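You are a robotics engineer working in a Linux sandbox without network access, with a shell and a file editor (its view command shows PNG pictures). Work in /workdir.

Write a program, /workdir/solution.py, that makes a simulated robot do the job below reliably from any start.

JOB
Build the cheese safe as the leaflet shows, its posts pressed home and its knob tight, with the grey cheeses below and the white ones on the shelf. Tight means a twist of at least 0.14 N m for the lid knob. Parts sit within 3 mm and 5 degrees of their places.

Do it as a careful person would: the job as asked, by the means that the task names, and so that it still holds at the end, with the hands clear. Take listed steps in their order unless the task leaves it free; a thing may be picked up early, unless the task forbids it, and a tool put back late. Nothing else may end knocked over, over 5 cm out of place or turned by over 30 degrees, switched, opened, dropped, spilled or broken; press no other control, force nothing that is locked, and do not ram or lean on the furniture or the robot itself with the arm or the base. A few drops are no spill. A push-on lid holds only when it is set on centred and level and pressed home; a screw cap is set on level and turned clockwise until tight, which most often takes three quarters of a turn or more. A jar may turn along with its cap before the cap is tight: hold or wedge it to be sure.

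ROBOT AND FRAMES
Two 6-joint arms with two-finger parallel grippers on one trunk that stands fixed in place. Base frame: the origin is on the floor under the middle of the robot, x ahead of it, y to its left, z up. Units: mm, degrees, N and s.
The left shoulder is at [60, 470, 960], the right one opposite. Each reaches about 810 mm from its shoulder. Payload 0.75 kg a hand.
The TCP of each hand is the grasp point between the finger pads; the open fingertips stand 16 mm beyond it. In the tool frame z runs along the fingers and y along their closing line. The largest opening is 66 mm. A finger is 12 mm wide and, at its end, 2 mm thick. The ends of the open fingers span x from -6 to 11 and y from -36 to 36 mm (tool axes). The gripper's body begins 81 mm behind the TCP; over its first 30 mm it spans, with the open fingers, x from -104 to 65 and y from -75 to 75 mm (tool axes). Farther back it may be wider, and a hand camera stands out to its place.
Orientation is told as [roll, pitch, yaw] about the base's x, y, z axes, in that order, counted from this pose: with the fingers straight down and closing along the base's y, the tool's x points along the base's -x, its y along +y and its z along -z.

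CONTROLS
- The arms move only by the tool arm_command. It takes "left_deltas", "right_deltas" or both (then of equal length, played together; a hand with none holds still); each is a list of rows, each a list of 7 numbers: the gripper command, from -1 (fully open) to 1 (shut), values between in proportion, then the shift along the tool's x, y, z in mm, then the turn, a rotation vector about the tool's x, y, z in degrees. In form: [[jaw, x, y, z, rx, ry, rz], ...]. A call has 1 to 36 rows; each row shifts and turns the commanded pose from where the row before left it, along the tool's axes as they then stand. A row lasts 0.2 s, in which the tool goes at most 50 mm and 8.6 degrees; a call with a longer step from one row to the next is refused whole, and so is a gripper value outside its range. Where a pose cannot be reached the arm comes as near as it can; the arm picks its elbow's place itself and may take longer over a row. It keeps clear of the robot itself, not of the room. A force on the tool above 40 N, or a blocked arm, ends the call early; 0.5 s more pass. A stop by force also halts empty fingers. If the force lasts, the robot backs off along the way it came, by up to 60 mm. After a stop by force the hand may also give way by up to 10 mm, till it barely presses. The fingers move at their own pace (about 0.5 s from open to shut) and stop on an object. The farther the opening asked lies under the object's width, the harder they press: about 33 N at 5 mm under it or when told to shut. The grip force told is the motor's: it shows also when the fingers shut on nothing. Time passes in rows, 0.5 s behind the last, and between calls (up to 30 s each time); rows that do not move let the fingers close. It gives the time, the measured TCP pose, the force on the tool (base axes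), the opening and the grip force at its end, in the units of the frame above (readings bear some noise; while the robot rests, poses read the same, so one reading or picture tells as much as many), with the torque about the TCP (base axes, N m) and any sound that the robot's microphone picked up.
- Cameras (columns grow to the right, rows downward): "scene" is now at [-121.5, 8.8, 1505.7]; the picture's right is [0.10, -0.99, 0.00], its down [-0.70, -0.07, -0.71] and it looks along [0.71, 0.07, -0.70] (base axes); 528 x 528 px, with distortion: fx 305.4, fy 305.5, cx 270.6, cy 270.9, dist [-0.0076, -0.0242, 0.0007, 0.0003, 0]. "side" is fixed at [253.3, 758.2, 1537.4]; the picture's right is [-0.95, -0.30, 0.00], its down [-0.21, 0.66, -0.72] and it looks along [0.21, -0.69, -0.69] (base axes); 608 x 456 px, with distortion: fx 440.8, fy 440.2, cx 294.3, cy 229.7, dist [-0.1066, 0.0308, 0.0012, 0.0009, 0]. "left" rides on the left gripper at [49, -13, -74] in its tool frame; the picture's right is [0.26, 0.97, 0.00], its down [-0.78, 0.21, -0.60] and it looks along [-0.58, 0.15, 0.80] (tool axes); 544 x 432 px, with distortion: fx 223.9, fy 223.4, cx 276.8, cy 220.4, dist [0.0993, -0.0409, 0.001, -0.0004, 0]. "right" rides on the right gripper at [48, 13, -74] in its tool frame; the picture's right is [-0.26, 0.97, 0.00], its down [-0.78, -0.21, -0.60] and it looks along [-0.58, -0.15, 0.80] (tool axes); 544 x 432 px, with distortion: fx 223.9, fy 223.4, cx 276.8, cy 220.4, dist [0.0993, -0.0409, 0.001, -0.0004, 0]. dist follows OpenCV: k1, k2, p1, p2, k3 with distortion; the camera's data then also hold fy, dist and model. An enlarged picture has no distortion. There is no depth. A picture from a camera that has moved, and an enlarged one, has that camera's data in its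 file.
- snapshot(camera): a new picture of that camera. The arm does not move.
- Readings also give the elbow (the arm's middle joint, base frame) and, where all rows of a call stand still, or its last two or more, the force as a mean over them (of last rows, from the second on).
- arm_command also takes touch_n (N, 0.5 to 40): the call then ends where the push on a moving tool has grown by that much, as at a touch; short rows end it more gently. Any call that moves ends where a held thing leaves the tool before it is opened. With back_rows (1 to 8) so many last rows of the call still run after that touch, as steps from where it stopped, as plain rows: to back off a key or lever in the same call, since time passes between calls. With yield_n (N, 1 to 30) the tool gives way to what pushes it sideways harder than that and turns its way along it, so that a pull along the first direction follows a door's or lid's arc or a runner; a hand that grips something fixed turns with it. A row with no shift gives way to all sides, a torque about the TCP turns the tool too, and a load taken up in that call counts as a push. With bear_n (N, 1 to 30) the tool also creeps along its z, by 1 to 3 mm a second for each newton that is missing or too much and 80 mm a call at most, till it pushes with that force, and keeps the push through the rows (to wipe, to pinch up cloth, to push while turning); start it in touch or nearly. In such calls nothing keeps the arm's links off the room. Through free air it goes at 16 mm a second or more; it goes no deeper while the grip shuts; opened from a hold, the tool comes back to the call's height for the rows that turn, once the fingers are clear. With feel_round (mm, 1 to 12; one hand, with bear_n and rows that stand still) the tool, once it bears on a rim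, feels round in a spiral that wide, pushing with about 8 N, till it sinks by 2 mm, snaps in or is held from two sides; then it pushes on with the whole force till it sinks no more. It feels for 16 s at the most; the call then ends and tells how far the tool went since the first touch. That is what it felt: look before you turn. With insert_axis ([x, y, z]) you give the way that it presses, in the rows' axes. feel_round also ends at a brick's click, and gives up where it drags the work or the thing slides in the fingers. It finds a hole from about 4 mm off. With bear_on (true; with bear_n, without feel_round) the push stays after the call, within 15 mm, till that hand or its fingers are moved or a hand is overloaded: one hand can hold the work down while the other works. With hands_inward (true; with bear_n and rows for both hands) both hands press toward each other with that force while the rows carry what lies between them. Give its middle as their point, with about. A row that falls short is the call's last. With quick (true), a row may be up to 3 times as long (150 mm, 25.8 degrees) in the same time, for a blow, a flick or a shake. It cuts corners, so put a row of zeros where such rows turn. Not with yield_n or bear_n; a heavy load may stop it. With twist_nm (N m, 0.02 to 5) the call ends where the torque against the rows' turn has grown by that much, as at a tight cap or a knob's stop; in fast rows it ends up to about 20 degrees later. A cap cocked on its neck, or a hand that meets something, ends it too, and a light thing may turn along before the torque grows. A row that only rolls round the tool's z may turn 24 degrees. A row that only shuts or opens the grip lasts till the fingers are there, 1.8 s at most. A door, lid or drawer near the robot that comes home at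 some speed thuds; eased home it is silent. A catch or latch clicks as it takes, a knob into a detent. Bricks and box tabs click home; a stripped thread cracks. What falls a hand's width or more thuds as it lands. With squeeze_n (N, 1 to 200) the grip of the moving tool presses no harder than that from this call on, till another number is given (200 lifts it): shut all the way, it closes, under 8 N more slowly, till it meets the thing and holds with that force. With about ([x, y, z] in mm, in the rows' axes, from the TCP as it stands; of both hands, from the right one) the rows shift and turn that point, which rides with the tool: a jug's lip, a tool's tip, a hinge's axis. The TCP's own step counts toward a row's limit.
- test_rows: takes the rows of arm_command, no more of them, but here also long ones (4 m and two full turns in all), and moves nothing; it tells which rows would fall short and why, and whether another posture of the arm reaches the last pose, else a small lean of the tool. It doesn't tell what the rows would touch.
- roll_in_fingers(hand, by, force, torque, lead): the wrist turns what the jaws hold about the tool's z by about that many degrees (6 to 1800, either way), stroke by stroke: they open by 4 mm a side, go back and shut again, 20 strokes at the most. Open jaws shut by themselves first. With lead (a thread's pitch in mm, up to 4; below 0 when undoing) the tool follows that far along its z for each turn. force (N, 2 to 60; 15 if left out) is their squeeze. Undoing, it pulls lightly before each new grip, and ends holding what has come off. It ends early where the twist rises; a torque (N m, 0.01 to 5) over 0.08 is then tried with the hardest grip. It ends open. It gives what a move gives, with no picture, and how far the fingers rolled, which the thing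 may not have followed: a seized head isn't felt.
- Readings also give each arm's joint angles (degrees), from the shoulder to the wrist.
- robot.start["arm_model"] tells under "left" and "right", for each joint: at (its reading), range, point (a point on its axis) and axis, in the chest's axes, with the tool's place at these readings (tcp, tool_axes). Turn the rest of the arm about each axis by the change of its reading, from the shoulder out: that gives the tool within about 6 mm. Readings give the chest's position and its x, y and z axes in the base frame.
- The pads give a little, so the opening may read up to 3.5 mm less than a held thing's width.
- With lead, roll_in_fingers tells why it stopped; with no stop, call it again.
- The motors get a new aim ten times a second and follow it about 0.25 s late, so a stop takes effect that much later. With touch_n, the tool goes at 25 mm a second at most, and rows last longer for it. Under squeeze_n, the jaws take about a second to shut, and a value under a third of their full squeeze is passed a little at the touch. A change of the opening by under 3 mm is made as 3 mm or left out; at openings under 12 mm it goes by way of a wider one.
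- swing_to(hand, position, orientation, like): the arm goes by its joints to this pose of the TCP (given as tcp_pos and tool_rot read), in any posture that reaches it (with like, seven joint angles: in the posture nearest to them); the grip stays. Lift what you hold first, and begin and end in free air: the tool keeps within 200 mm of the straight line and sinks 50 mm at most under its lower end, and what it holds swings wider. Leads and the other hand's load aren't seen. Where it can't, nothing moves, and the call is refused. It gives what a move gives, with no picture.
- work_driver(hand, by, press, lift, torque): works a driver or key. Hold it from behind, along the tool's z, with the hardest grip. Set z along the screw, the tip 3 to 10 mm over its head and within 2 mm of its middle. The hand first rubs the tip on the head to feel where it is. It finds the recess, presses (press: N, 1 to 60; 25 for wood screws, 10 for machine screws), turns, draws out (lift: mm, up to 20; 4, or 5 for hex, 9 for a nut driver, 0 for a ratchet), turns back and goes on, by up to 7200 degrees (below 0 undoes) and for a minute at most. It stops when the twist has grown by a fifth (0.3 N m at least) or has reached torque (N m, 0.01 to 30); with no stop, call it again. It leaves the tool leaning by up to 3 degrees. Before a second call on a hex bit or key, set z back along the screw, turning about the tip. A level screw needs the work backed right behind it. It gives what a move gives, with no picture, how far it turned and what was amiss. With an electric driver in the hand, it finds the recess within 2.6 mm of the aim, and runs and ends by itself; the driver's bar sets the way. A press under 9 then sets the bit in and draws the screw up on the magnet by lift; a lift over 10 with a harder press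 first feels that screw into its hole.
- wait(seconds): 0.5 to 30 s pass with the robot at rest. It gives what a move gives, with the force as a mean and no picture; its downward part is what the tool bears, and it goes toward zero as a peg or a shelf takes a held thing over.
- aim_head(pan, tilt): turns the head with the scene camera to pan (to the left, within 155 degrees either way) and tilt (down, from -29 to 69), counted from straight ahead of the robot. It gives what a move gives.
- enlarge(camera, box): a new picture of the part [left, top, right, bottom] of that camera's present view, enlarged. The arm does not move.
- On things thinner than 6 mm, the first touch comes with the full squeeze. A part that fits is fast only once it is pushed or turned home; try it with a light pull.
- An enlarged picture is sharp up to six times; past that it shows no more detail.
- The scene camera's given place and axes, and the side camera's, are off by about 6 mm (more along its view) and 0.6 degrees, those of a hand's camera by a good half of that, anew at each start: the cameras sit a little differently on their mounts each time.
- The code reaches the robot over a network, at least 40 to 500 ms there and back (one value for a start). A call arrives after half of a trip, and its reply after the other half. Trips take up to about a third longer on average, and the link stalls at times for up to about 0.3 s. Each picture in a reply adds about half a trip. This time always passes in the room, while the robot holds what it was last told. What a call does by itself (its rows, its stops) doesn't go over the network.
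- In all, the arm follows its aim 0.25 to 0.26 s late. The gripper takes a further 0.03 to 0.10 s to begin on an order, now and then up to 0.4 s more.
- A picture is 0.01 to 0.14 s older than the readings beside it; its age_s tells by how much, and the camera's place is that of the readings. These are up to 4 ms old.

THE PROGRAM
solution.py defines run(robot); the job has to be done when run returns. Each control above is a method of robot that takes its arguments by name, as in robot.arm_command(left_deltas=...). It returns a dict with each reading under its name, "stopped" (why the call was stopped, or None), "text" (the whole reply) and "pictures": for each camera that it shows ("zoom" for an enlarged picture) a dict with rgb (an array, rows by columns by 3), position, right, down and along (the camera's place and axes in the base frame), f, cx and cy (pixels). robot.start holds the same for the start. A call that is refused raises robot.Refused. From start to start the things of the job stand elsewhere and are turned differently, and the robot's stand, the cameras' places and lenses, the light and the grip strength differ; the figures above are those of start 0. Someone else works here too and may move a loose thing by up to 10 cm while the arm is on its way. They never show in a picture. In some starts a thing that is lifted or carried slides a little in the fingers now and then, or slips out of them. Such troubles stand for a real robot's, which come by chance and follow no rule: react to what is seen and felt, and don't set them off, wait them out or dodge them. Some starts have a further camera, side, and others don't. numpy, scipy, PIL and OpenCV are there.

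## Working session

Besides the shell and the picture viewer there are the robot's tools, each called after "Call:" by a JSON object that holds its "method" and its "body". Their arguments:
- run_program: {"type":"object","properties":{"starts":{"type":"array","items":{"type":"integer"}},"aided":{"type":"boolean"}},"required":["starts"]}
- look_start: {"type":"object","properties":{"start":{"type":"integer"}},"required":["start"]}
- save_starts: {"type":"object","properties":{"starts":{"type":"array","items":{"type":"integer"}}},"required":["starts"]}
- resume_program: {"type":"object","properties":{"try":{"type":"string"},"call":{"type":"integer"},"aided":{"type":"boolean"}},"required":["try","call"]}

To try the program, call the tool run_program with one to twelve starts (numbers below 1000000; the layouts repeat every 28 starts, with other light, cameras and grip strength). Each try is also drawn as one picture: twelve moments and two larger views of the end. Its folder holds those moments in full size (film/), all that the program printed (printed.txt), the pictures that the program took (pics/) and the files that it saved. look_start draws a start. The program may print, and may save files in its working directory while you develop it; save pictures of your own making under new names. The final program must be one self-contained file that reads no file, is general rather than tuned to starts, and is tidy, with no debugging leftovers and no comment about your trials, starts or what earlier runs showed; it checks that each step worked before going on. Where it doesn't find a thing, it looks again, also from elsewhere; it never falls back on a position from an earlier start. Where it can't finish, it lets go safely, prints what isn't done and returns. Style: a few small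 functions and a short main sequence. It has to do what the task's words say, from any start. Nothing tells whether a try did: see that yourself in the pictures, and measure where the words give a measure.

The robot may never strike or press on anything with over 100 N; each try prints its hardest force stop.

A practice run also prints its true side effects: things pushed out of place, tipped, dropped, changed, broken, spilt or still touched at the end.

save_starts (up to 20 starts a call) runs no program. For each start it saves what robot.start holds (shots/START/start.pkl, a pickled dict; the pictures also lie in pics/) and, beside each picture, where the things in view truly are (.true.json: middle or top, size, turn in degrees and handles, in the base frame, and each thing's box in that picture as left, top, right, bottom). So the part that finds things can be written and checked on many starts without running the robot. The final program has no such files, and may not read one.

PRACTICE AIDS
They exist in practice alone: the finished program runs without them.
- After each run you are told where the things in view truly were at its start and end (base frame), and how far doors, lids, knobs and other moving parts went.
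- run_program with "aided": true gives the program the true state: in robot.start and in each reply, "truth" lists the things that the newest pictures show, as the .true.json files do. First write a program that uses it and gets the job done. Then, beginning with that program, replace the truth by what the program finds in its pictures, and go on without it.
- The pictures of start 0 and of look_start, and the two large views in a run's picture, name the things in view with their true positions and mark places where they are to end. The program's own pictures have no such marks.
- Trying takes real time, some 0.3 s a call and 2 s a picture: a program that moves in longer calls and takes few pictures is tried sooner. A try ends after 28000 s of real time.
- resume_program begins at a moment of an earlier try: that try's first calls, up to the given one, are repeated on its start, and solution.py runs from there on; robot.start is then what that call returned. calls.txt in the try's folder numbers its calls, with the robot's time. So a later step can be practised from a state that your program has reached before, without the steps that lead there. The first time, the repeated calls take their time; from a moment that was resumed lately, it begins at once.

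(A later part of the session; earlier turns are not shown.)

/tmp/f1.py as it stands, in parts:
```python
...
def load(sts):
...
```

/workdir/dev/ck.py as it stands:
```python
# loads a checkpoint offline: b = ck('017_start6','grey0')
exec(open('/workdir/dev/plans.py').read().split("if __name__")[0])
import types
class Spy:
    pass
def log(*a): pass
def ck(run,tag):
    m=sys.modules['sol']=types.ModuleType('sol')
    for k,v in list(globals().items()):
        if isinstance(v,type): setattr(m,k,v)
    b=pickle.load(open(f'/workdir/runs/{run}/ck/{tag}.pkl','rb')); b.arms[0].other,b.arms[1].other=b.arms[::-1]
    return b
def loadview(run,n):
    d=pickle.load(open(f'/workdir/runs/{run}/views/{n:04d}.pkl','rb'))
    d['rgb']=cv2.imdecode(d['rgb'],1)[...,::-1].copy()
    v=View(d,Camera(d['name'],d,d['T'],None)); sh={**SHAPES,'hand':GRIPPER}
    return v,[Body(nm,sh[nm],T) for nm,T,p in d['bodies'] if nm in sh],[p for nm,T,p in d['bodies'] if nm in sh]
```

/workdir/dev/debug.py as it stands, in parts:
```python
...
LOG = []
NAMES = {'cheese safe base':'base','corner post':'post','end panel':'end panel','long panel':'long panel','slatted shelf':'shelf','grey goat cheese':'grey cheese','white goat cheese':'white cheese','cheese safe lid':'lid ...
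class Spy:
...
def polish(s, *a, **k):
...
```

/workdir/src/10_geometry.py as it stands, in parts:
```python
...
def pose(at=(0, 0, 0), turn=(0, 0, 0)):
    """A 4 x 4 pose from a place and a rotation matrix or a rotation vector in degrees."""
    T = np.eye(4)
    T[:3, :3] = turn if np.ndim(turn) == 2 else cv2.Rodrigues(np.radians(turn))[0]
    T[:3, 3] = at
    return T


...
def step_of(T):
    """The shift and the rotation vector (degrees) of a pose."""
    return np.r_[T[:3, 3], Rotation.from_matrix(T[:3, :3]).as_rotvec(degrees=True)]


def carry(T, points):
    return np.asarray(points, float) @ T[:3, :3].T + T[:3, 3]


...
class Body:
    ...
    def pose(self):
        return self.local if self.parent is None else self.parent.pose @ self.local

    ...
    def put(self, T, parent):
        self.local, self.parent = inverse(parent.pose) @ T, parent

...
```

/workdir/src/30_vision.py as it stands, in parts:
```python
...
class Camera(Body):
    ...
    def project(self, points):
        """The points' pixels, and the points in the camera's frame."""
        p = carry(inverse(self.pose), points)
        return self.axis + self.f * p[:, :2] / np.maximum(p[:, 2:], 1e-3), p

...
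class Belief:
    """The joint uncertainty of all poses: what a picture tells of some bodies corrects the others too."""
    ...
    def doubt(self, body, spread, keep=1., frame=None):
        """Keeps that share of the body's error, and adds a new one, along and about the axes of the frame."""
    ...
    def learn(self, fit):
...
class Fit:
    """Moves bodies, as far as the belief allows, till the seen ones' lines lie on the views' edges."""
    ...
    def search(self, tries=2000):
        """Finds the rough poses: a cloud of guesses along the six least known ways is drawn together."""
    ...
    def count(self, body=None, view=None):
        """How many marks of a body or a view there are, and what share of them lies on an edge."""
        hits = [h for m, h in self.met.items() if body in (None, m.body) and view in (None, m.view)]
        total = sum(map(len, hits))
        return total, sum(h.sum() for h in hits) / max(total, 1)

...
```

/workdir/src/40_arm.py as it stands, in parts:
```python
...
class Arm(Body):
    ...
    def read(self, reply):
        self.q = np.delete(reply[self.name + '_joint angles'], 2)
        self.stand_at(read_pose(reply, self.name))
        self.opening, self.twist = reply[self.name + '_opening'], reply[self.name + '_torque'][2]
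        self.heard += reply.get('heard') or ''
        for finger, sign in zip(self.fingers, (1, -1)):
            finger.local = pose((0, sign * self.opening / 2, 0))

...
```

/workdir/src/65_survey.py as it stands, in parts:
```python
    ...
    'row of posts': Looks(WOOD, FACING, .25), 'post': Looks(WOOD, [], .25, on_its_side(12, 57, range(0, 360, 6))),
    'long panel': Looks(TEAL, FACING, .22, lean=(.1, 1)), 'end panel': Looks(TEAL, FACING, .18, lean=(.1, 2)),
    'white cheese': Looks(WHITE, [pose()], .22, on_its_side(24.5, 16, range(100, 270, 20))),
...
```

```bash
cd /workdir && grep -E " LID |LEFT lid|LEFT knob|centre_lid" runs/032_start147/log.txt | cut -c1-140 | head -30; n=$(grep " LID " runs/032_start147/log.txt | tail -1 | awk '{print $1}'); grep -E "^ *$n " runs/032_start147/log.txt | cut -c1-220; python3 - <<EOF
import cv2,numpy as np
n=$n
a=cv2.imread('runs/032_start147/ov/%04d.jpg'%n); b=cv2.imread('runs/032_start147/ov/%04d.jpg'%(n-1))
H=max(a.shape[0],b.shape[0]); cv2.imwrite('/tmp/m.png',np.hstack([np.pad(x,((0,H-x.shape[0]),(0,0),(0,0))) for x in (a,b)]))
EOF
```

```text
1390 1764.8 LEFT lid [-0.08  0.2  -0.33 -0.17  0.6  -0.12] sits True
1446 1857.0 LEFT knob [ 0.16  0.   -0.43  0.63 -0.81 -0.  ] sits True
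1453 1877.7 LID [  1.31  -2.08 121.71  -0.     0.6   -1.23] [([537.0, 39.0, 805.0], -73.0), ([536.0, 37.0, 961.0], -73.0)]
1476 1905.8 LID [  6.67  -0.11 121.62   0.02   0.6   -0.59] [([537.0, 39.0, 805.0], -73.0), ([538.0, 39.0, 961.0], -74.0)]
1492 1926.7 LID [  7.96  -0.44 121.56   0.02   0.59  -0.02] [([534.0, 41.0, 805.0], -74.0), ([536.0, 41.0, 961.0], -74.0)]
1515 1952.2 LID [  8.17   0.08 121.55   0.02   0.57  -0.08] [([532.0, 41.0, 805.0], -74.0), ([534.0, 42.0, 961.0], -74.0)]
1535 1975.9 LID [  8.18  -0.26 121.52   0.02   0.54   0.09] [([530.0, 43.0, 805.0], -74.0), ([532.0, 43.0, 961.0], -74.0)]
1551 1996.7 LID [  8.19  -0.82 121.49   0.02   0.52   0.06] [([527.0, 44.0, 805.0], -75.0), ([530.0, 44.0, 961.0], -75.0)]
1571 2020.3 LID [  8.32  -0.17 121.47   0.02   0.51   0.1 ] [([526.0, 46.0, 805.0], -75.0), ([528.0, 46.0, 961.0], -75.0)]
1593 2045.7 LID [  8.26   0.53 121.45   0.02   0.49   0.07] [([522.0, 48.0, 805.0], -75.0), ([524.0, 48.0, 961.0], -75.0)]
1611 2068.0 LID [  8.46  -0.28 121.43   0.02   0.48   0.13] [([521.0, 50.0, 805.0], -75.0), ([523.0, 50.0, 961.0], -75.0)]
1634 2094.2 LID [  5.86   1.72 121.45   0.02   0.48   0.37] [([526.0, 58.0, 805.0], -71.0), ([525.0, 59.0, 961.0], -71.0)]
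1655 2118.8 LID [  5.21   2.15 121.45   0.02   0.47   0.1 ] [([530.0, 66.0, 805.0], -67.0), ([528.0, 67.0, 961.0], -67.0)]
1671 2140.6 LID [  5.05   1.84 121.42   0.03   0.47  -0.  ] [([533.0, 71.0, 805.0], -64.0), ([531.0, 72.0, 961.0], -65.0)]
1687 2161.3 LID [  4.62   0.91 121.42   0.04   0.47   0.37] [([536.0, 78.0, 805.0], -61.0), ([535.0, 78.0, 961.0], -61.0)]
1707 2184.4 LID [  5.9    1.62 121.4    0.04   0.47  -0.96] [([537.0, 81.0, 805.0], -59.0), ([537.0, 82.0, 961.0], -61.0)]
1712 2190.9 > centre_lid
1714 2190.9 LID [  5.82   1.45 121.39   0.05   0.46  -1.08] [([537.0, 81.0, 805.0], -60.0), ([537.0, 82.0, 961.0], -61.0)]
1725 2200.4 LID [  5.29   1.62 121.39   0.06   0.45  -0.53] [([537.0, 81.0, 805.0], -60.0), ([536.0, 82.0, 961.0], -60.0)]
1736 2210.1 LID [  4.75   2.14 121.38   0.07   0.44  -0.11] [([537.0, 81.0, 805.0], -60.0), ([535.0, 82.0, 961.0], -60.0)]
1736 2210.1   fit ['l221'] knob:50/0.78 | knob(0.1,0.3) | chi 0
1736 2210.1   fit ['s1346'] base:73/0.95 lid:125/0.88 post:103/0.88 post:121/0.91 post:36/0.89 long :106/0.91 end p:19/0.89 | lid(0.5,0.5) | chi 1
1736 2210.1 LID [  4.75   2.14 121.38   0.07   0.44  -0.11] [([537.0, 81.0, 805.0], -60.0), ([535.0, 82.0, 961.0], -60.0)]
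```

View /tmp/m.png

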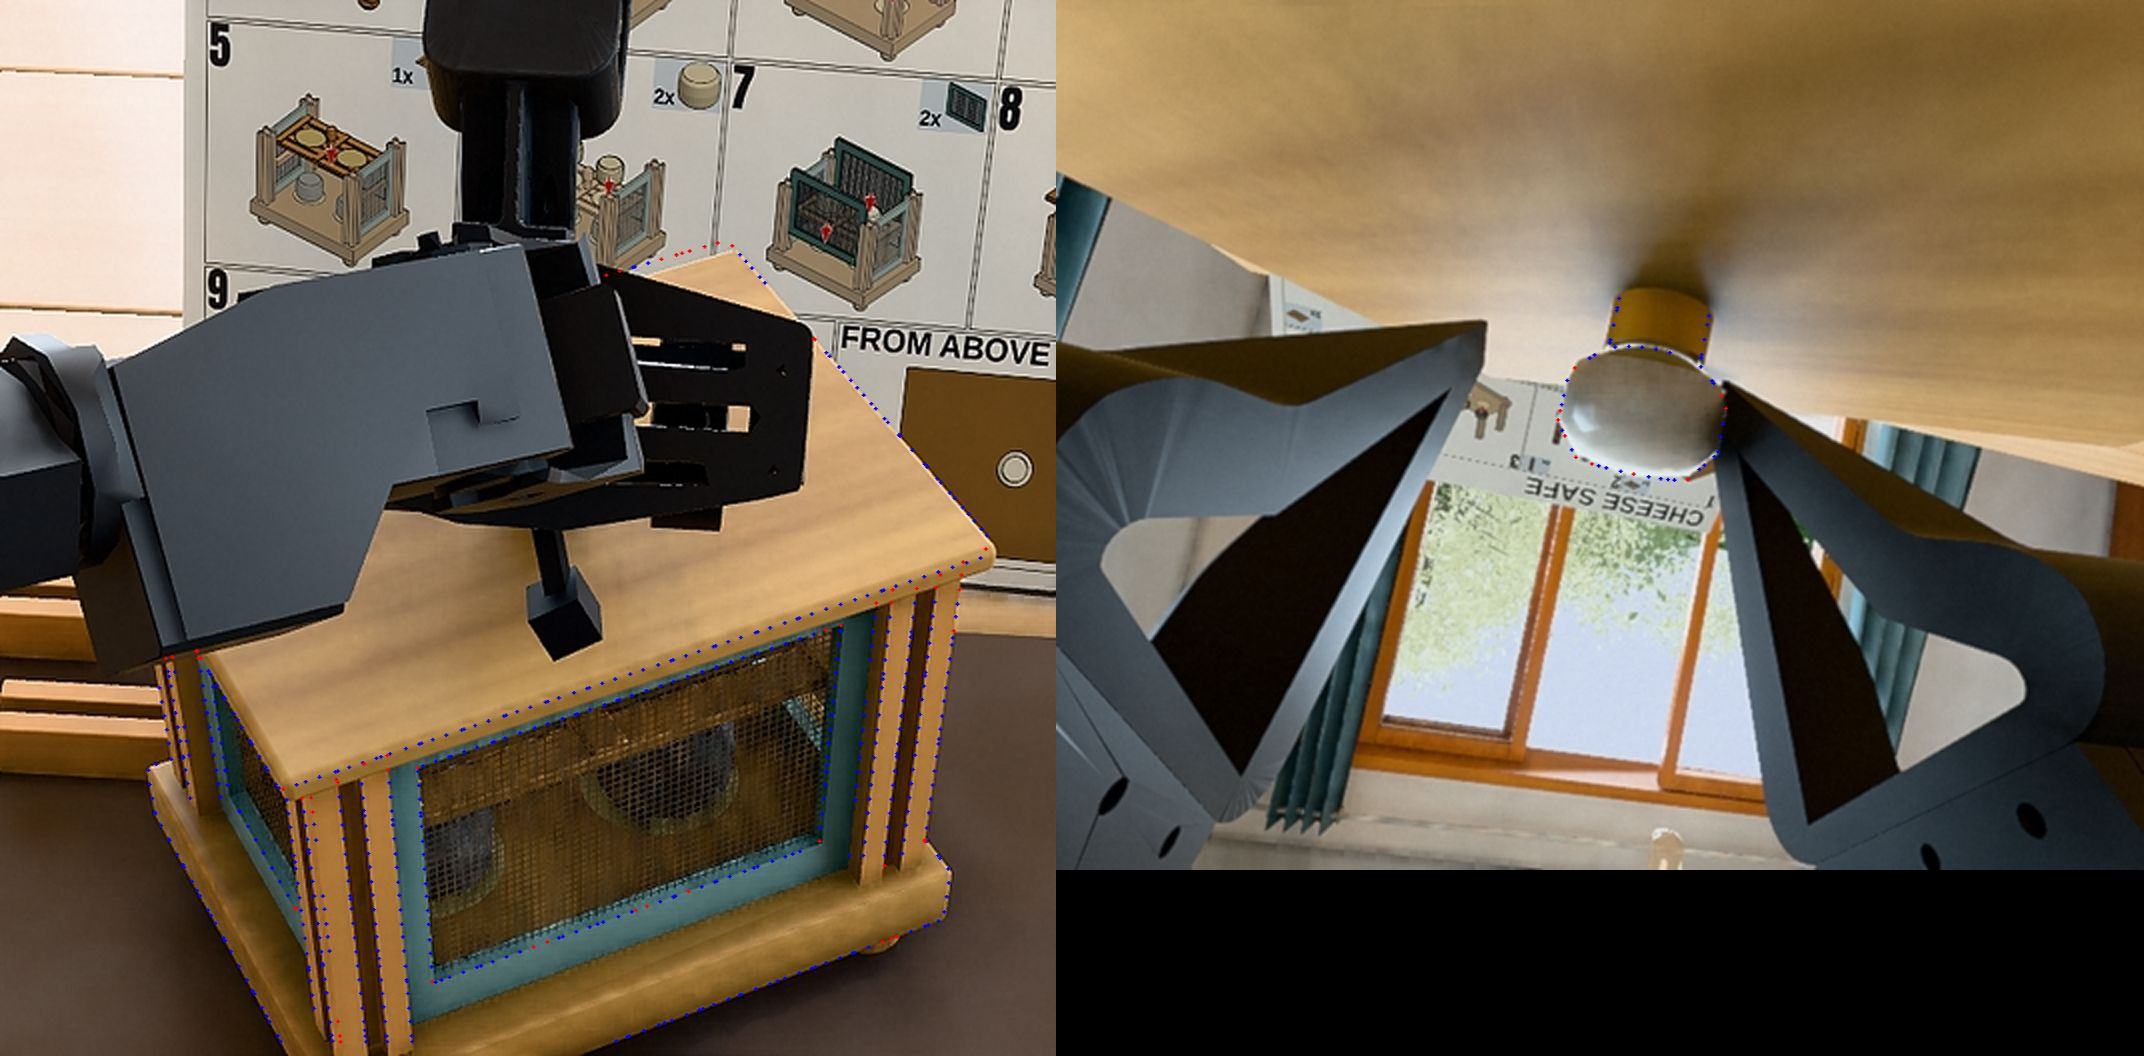

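```bash
cd /workdir && cat > /tmp/lid.py <<'EOF'
import sys,re,glob; sys.path.insert(0,'dev')
from ck import *
np.set_printoptions(precision=2,suppress=True,linewidth=200)
def rot(a): a=np.radians(a); return np.array([[np.cos(a),-np.sin(a)],[np.sin(a),np.cos(a)]])
def one(run,n,spread,dz):
    v,bodies,parents=loadview(run,n); d=pickle.load(open(f'/workdir/runs/{run}/views/{n:04d}.pkl','rb'))
    T={t['name']:t for t in d['truth']}
    if 'cheese safe base' not in T or 'cheese safe lid' not in T: return None
    tb,tl=T['cheese safe base'],T['cheese safe lid']; t=(np.array(tl['centre'][:2])-tb['centre'][:2])@rot(tb['yaw']+90)
    base=[b for b in bodies if b.name=='base'][0]; lid=[b for b in bodies if b.name=='lid'][0]
    on=[b for b in bodies if b.name in('post','end panel','long panel')]
    for b in on: b.put(b.pose,base)
    lid.put(base.pose@pose((0,0,122+dz)),base)
    B=Belief(); B.doubt(base,(.6,.6,.3,.1,.1,.4)); B.doubt(lid,spread)
    f=Fit([v],[base,lid]+on,bodies,B).search().polish()
    s=step_of(lid.local); return np.r_[s[:2]-t,s[2]-122,t,f.count(lid)[1]]
for spread,dz in (((1.1,1.1,.3,.1,.1,.8),0),((1.3,1.3,.05,.03,.03,1),0)):
  All=[]
  for f in sorted(glob.glob('runs/032*/log.txt')):
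    run=f.split('/')[1]; ns=[int(l.split()[0]) for l in open(f) if ' LID ' in l]
    R=[r for r in (one(run,n,spread,dz) for n in ns[::2]+ns[-1:]) if r is not None]
    if R: R=np.array(R); All.append(R); print(run,len(R),R.mean(0),'sd',R[:,:2].std(0),'max',np.abs(R[:,:2]).max(0))
  A=np.vstack(All); print('ALL',A.mean(0),A.std(0)[:2],'slope',[np.polyfit(A[:,3+k],A[:,k]+A[:,3+k],1) for k in (0,1)])
EOF
timeout 550 python3 /tmp/lid.py
```

```text
032_start141 7 [ 0.34 -1.01 -0.14 -1.05  1.54  0.79] sd [2.76 0.38] max [4.53 1.38]
032_start145 8 [ 0.86 -0.   -0.21 -1.05  1.63  0.81] sd [0.5  0.45] max [1.33 0.7 ]
032_start146 7 [-2.05 -1.88 -0.33  1.32  0.62  0.77] sd [2.13 0.99] max [4.81 3.39]
032_start147 10 [3.81 0.17 0.18 0.19 0.3  0.74] sd [1.89 0.92] max [5.76 2.1 ]
032_start151 8 [ 0.2   0.34 -0.33 -1.06  1.53  0.81] sd [1.68 0.36] max [4.17 0.73]
032_start152 8 [ 1.09  0.05 -0.07 -0.2  -0.61  0.81] sd [0.39 0.3 ] max [1.65 0.59]
032_start158 8 [ 2.97 -0.14  0.16  0.51 -0.23  0.77] sd [1.8  0.43] max [4.66 0.77]
032_start159 7 [ 0.44 -0.7  -0.1  -0.87  0.4   0.76] sd [0.8  0.34] max [2.09 1.34]
032_start162 8 [ 0.5  -0.38 -0.2   0.57 -0.56  0.85] sd [1.06 0.28] max [2.04 0.78]
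ALL [ 1.04 -0.35 -0.1  -0.17  0.49  0.79] [2.29 0.86] slope [array([0.95, 1.03]), array([ 0.82, -0.26])]
032_start141 7 [-0.42 -1.05 -0.   -1.05  1.54  0.79] sd [3.44 0.37] max [4.81 1.52]
032_start145 8 [ 0.56  0.21 -0.01 -1.05  1.63  0.79] sd [1.12 0.72] max [2.27 1.85]
032_start146 7 [-2.39 -2.09 -0.01  1.32  0.62  0.76] sd [2.26 0.96] max [5.25 3.46]
032_start147 10 [4.33 0.   0.   0.19 0.3  0.73] sd [2.31 0.92] max [6.76 2.28]
032_start151 8 [ 0.02  0.46 -0.01 -1.06  1.53  0.79] sd [1.78 0.4 ] max [4.6  0.88]
032_start152 8 [ 1.2   0.03 -0.   -0.2  -0.61  0.81] sd [0.36 0.29] max [1.63 0.58]
032_start158 8 [ 3.27 -0.14  0.    0.51 -0.23  0.77] sd [2.08 0.45] max [5.13 0.75]
032_start159 7 [ 0.39 -0.72 -0.   -0.87  0.4   0.76] sd [0.79 0.35] max [1.98 1.36]
032_start162 8 [ 0.32 -0.41 -0.01  0.57 -0.56  0.84] sd [1.1  0.28] max [2.53 0.79]
ALL [ 0.98 -0.36 -0.   -0.17  0.49  0.78] [2.7  0.93] slope [array([1.01, 0.98]), array([ 0.88, -0.31])]
```

```bash
cd /workdir && python3 - <<'EOF'
import glob,json,os,re
fs=sorted(glob.glob('runs/034_start186/pics/*.json'),key=lambda f:int(re.findall(r'(\d+)_',os.path.basename(f))[0]))
print(len(fs),fs[5],fs[-1]); print(open(fs[300]).read()[:400])
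calls=[l.split() for l in open('runs/034_start186/calls.txt')]
en=[c for c in calls if c[-1]=='enlarge']; print(len(en))
print([ (os.path.basename(f)[:-5]) for f in fs[280:420:10]])
print([ (c[0],c[1]) for c in en[276:416:10]])
EOF
```

```text
597 runs/034_start186/pics/010_zoom.json runs/034_start186/pics/1829_zoom.json
{"position": [463.6, -199.7, 1073.8], "right": [0.9148, -0.301, -0.2692], "down": [-0.4037, -0.6961, -0.5937], "along": [-0.0087, 0.6518, -0.7584], "f": 571.0, "cx": 269.5, "cy": 440.8, "age_s": 0.024}
593
['812_zoom', '840_zoom', '871_zoom', '904_zoom', '927_zoom', '958_zoom', '984_zoom', '1004_zoom', '1043_zoom', '1069_zoom', '1102_zoom', '1127_zoom', '1158_zoom', '1194_zoom']
[('758', '1308.5'), ('786', '1340.5'), ('816', '1415.3'), ('848', '1448.5'), ('871', '1470.9'), ('901', '1544.0'), ('927', '1569.9'), ('947', '1589.2'), ('985', '1629.3'), ('1011', '1669.0'), ('1043', '1716.4'), ('1068', '1741.2'), ('1099', '1772.2'), ('1134', '1839.5')]
```

```bash
cd /workdir && python3 - <<'EOF'
import glob,json,os,re,cv2,numpy as np
fs=sorted(glob.glob('runs/034_start186/pics/*_zoom.json'),key=lambda f:int(re.findall(r'(\d+)_',os.path.basename(f))[0]))
S=[f for f in fs if 870<=int(os.path.basename(f).split('_')[0])<=1180 and json.load(open(f))['position'][2]>1400]
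ims=[]
for f in S:
    im=cv2.resize(cv2.imread(f[:-4]+'png'),(230,230),interpolation=cv2.INTER_AREA); cv2.putText(im,os.path.basename(f).split('_')[0],(2,14),0,.5,(255,0,255),2); ims.append(im)
while len(ims)%8: ims.append(0*ims[0])
cv2.imwrite('/tmp/m.png',np.vstack([np.hstack(ims[k:k+8]) for k in range(0,len(ims),8)])); print(len(S))
EOF
```

```text
35
```

View /tmp/m.png

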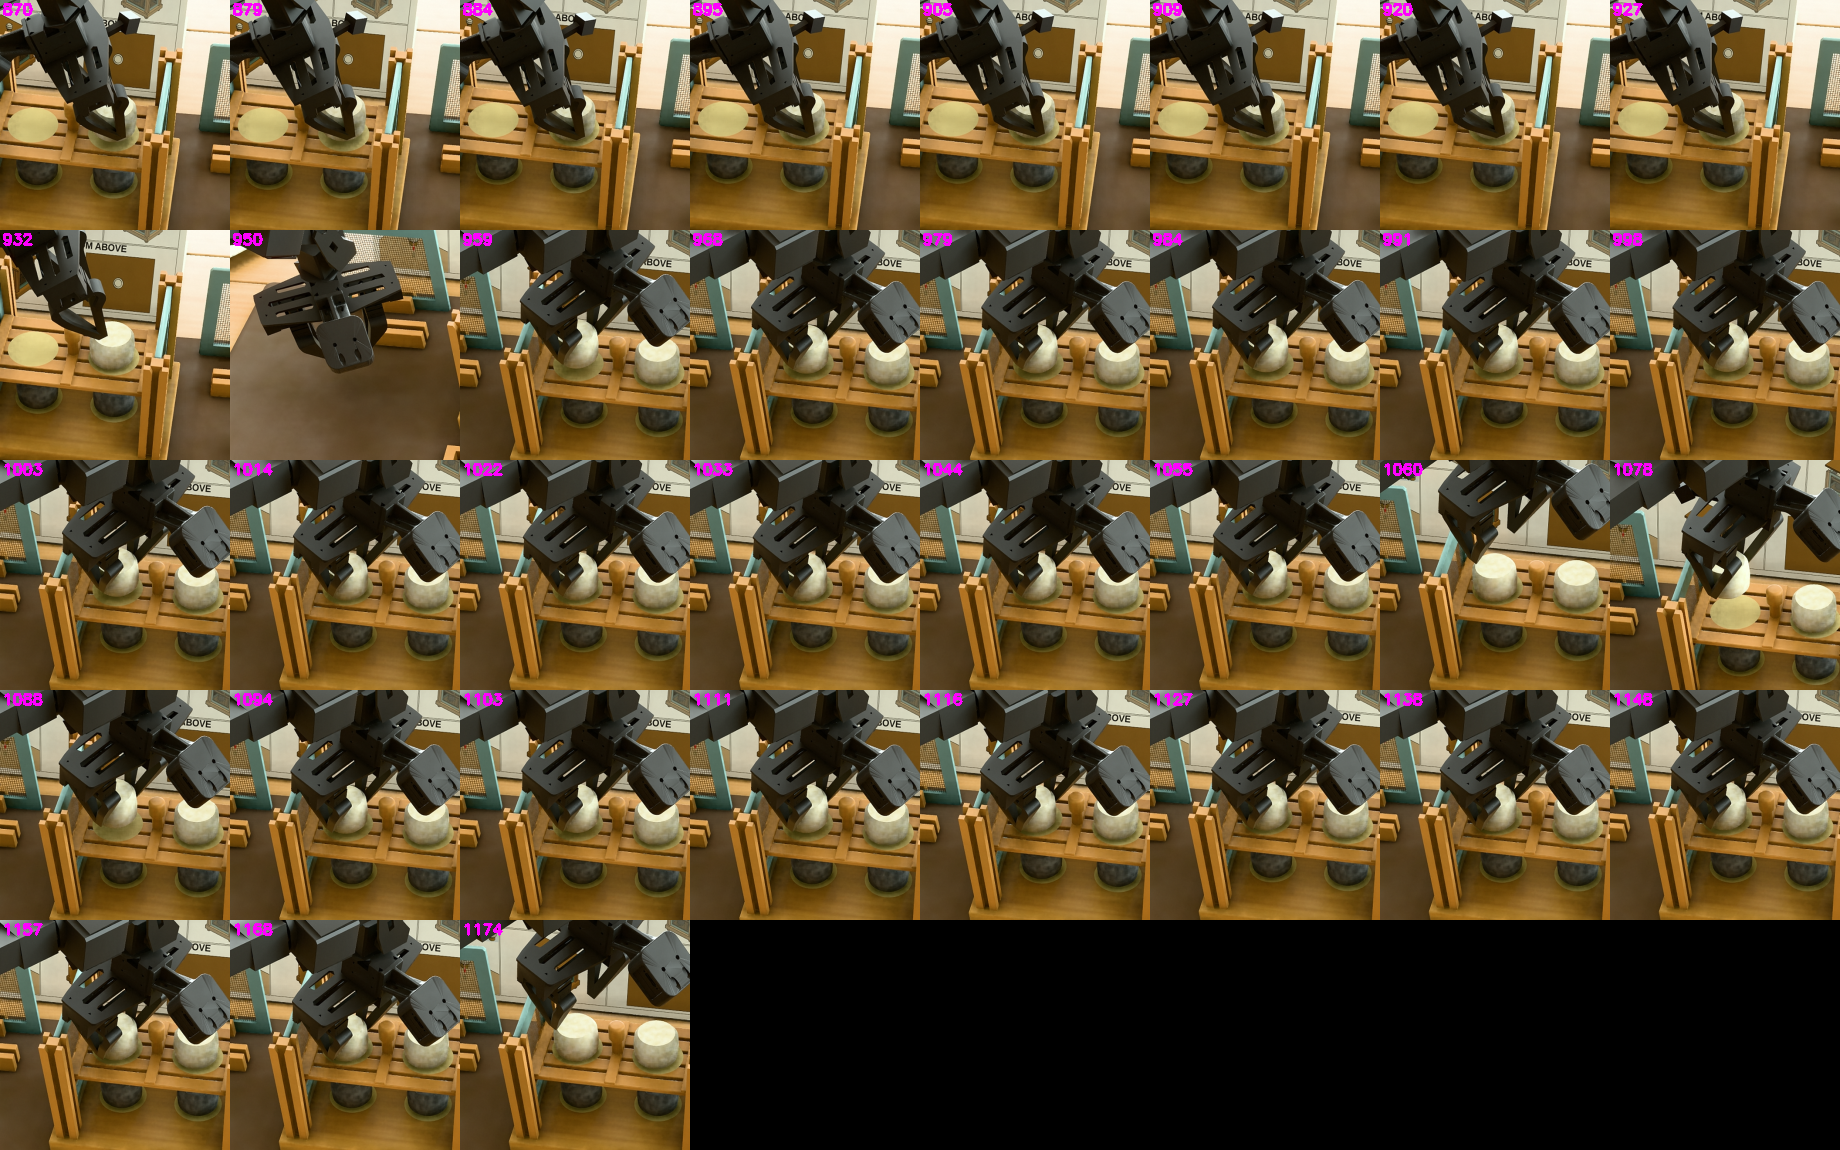

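```bash
cd /workdir && python3 - <<'EOF'
s=open('/tmp/lid.py').read()
s=s.replace("""    f=Fit([v],[base,lid]+on,bodies,B).search().polish()
""","""    B.learn(Fit([v],[base]+on,bodies,B).search().polish())
    f=Fit([v],[lid],bodies,B).polish(dz_reach); B.learn(f)
""").replace("for spread,dz in (((1.1,1.1,.3,.1,.1,.8),0),((1.3,1.3,.05,.03,.03,1),0)):","for spread,dz,dz_reach in (((1.3,1.3,.1,.05,.05,1),0,(2,1.3)),((1.3,1.3,.1,.05,.05,1),0,(3,2,1.3))):")
open('/tmp/lid.py','w').write(s)
EOF
timeout 550 python3 /tmp/lid.py
```

```text
032_start141 7 [ 3.31 -1.18  0.   -1.05  1.54  0.73] sd [2.61 0.32] max [5.91 1.49]
032_start145 8 [ 0.89 -0.1  -0.02 -1.05  1.63  0.81] sd [0.37 0.46] max [1.4 0.8]
032_start146 7 [-2.6  -2.11 -0.04  1.32  0.62  0.76] sd [2.31 1.07] max [5.45 3.56]
032_start147 10 [ 0.71  0.42 -0.01  0.19  0.3   0.77] sd [0.39 0.23] max [1.33 1.07]
032_start151 8 [ 0.5   0.39 -0.03 -1.06  1.53  0.77] sd [0.54 0.41] max [1.09 0.89]
032_start152 8 [ 1.17  0.02 -0.01 -0.2  -0.61  0.81] sd [0.35 0.29] max [1.58 0.56]
032_start158 8 [-0.6  -0.12 -0.02  0.51 -0.23  0.82] sd [0.37 0.44] max [0.99 0.75]
032_start159 7 [ 0.38 -0.74 -0.01 -0.87  0.4   0.76] sd [0.8  0.29] max [2.02 1.28]
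032_start162 8 [ 1.05 -0.41 -0.03  0.57 -0.56  0.84] sd [0.72 0.28] max [2.61 0.8 ]
ALL [ 0.55 -0.36 -0.02 -0.17  0.49  0.78] [1.84 0.89] slope [array([0.27, 0.42]), array([ 0.85, -0.29])]
032_start141 7 [ 3.31 -1.18  0.   -1.05  1.54  0.72] sd [2.62 0.32] max [5.95 1.49]
032_start145 8 [ 0.89 -0.11 -0.02 -1.05  1.63  0.81] sd [0.37 0.46] max [1.39 0.81]
032_start146 7 [-2.38 -2.09 -0.04  1.32  0.62  0.75] sd [2.09 1.04] max [4.63 3.35]
032_start147 10 [ 0.7   0.42 -0.01  0.19  0.3   0.77] sd [0.39 0.23] max [1.33 1.07]
032_start151 8 [ 0.2   0.58 -0.03 -1.06  1.53  0.8 ] sd [1.25 0.56] max [2.96 1.63]
032_start152 8 [ 1.17  0.02 -0.01 -0.2  -0.61  0.81] sd [0.36 0.29] max [1.58 0.56]
032_start158 8 [-0.6  -0.12 -0.02  0.51 -0.23  0.81] sd [0.37 0.44] max [0.99 0.75]
032_start159 7 [ 0.38 -0.74 -0.01 -0.87  0.4   0.76] sd [0.8  0.29] max [2.03 1.28]
032_start162 8 [ 0.37 -0.41 -0.03  0.57 -0.56  0.86] sd [1.27 0.28] max [2.81 0.8 ]
ALL [ 0.46 -0.34 -0.02 -0.17  0.49  0.79] [1.85 0.91] slope [array([0.3 , 0.34]), array([ 0.89, -0.29])]
```

```bash
cd /workdir && python3 - <<'EOF'
s=open('/tmp/lid.py').read().split("for spread,dz")[0]
s=s.replace("    s=step_of(lid.local)","""    im=cv2.resize(v.rgb[...,::-1].copy(),None,fx=2,fy=2,interpolation=cv2.INTER_CUBIC)
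    for m in Fit([v],[base,lid]+on,bodies,B).marks:
        for p in v.project(carry(m.body.pose,m.own))[0][::2]: cv2.circle(im,tuple(int(x) for x in ((p+.5)*2-.5)*16),20,(255,0,0),-1,cv2.LINE_AA,4)
    IM.append(im)
    s=step_of(lid.local)""")
s+='''
IM=[]; dz_reach=(2,1.3)
for run in ('032_start141','032_start146'):
    ns=[int(l.split()[0]) for l in open(f'runs/{run}/log.txt') if ' LID ' in l]
    k=len(IM); R=[one(run,n,(1.3,1.3,.1,.05,.05,1),0) for n in ns]; print(np.array(R)[:,[0,1,3,4,5]].T)
    IM[k:]=[IM[k+int(np.abs(np.array(R)[:,0]).argmax())]]
cv2.imwrite('/tmp/m.png',np.hstack([im[150:] for im in IM]))
'''
open('/tmp/lid2.py','w').write(s)
EOF
timeout 300 python3 /tmp/lid2.py
```

```text
[[-0.92  5.59  5.91  5.68  5.64  5.59  4.12  4.1   3.96  3.94  4.87 -0.45]
 [-1.21 -0.41 -1.49 -0.75 -0.83 -0.76 -1.45 -0.77 -1.31 -0.51 -0.57 -1.38]
 [ 1.93 -2.03 -2.07 -2.03 -2.03 -2.03 -1.07 -1.03 -1.07 -1.03 -2.03 -1.03]
 [ 2.07  0.93  1.93  0.93  0.93  0.93  1.96  0.96  1.96  0.96  0.93  0.96]
 [ 0.78  0.69  0.7   0.71  0.72  0.69  0.71  0.71  0.68  0.71  0.71  0.8 ]]
[[-3.44 -3.58  0.75  0.63 -1.82 -0.15 -4.16 -3.19 -5.45 -4.21 -4.64  0.56]
 [-2.77 -3.05 -0.37 -0.36 -2.14 -0.17 -2.15 -2.64 -3.56 -2.46 -2.98 -0.82]
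 [ 0.49  0.97  1.7  -0.49  1.21  0.48  1.45  0.24  2.67  1.21  1.7   0.  ]
 [ 2.18  0.24  1.45 -2.18 -0.73 -1.94 -1.7  -0.97  1.7  -0.73  1.45  0.  ]
 [ 0.8   0.76  0.76  0.72  0.77  0.77  0.74  0.76  0.71  0.73  0.81  0.75]]
```

View /tmp/m.png

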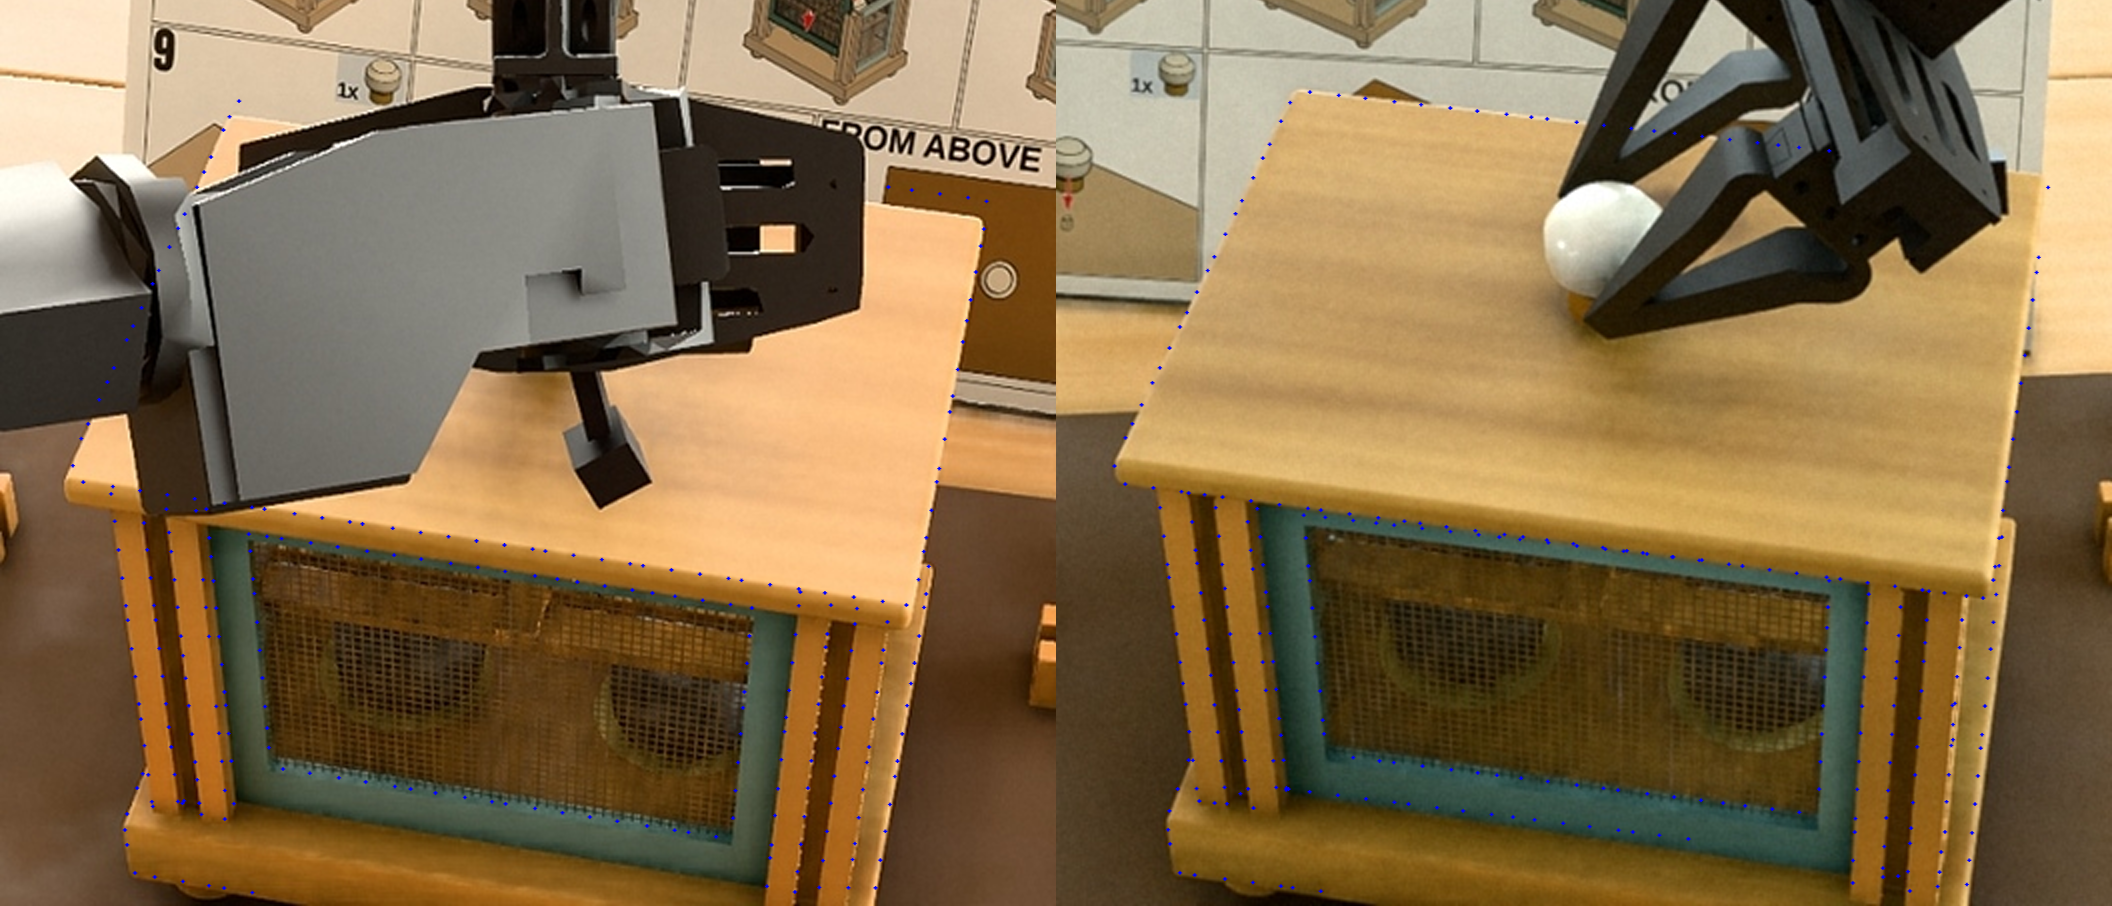

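```bash
cd /workdir && ls && diff -r src old/src_034 && echo same && wc -l solution.py src/*.py
```

```text
dev
mk.sh
mont.py
old
pano
pics
runs
shots
solution.py
src
start0
same
  1935 solution.py
    18 src/00_head.py
   200 src/10_geometry.py
    89 src/20_shapes.py
   260 src/30_vision.py
   246 src/40_arm.py
   105 src/50_plan.py
   172 src/60_bench.py
   216 src/65_survey.py
   164 src/70_kinds.py
   411 src/80_skills.py
    54 src/90_main.py
  3870 total
```

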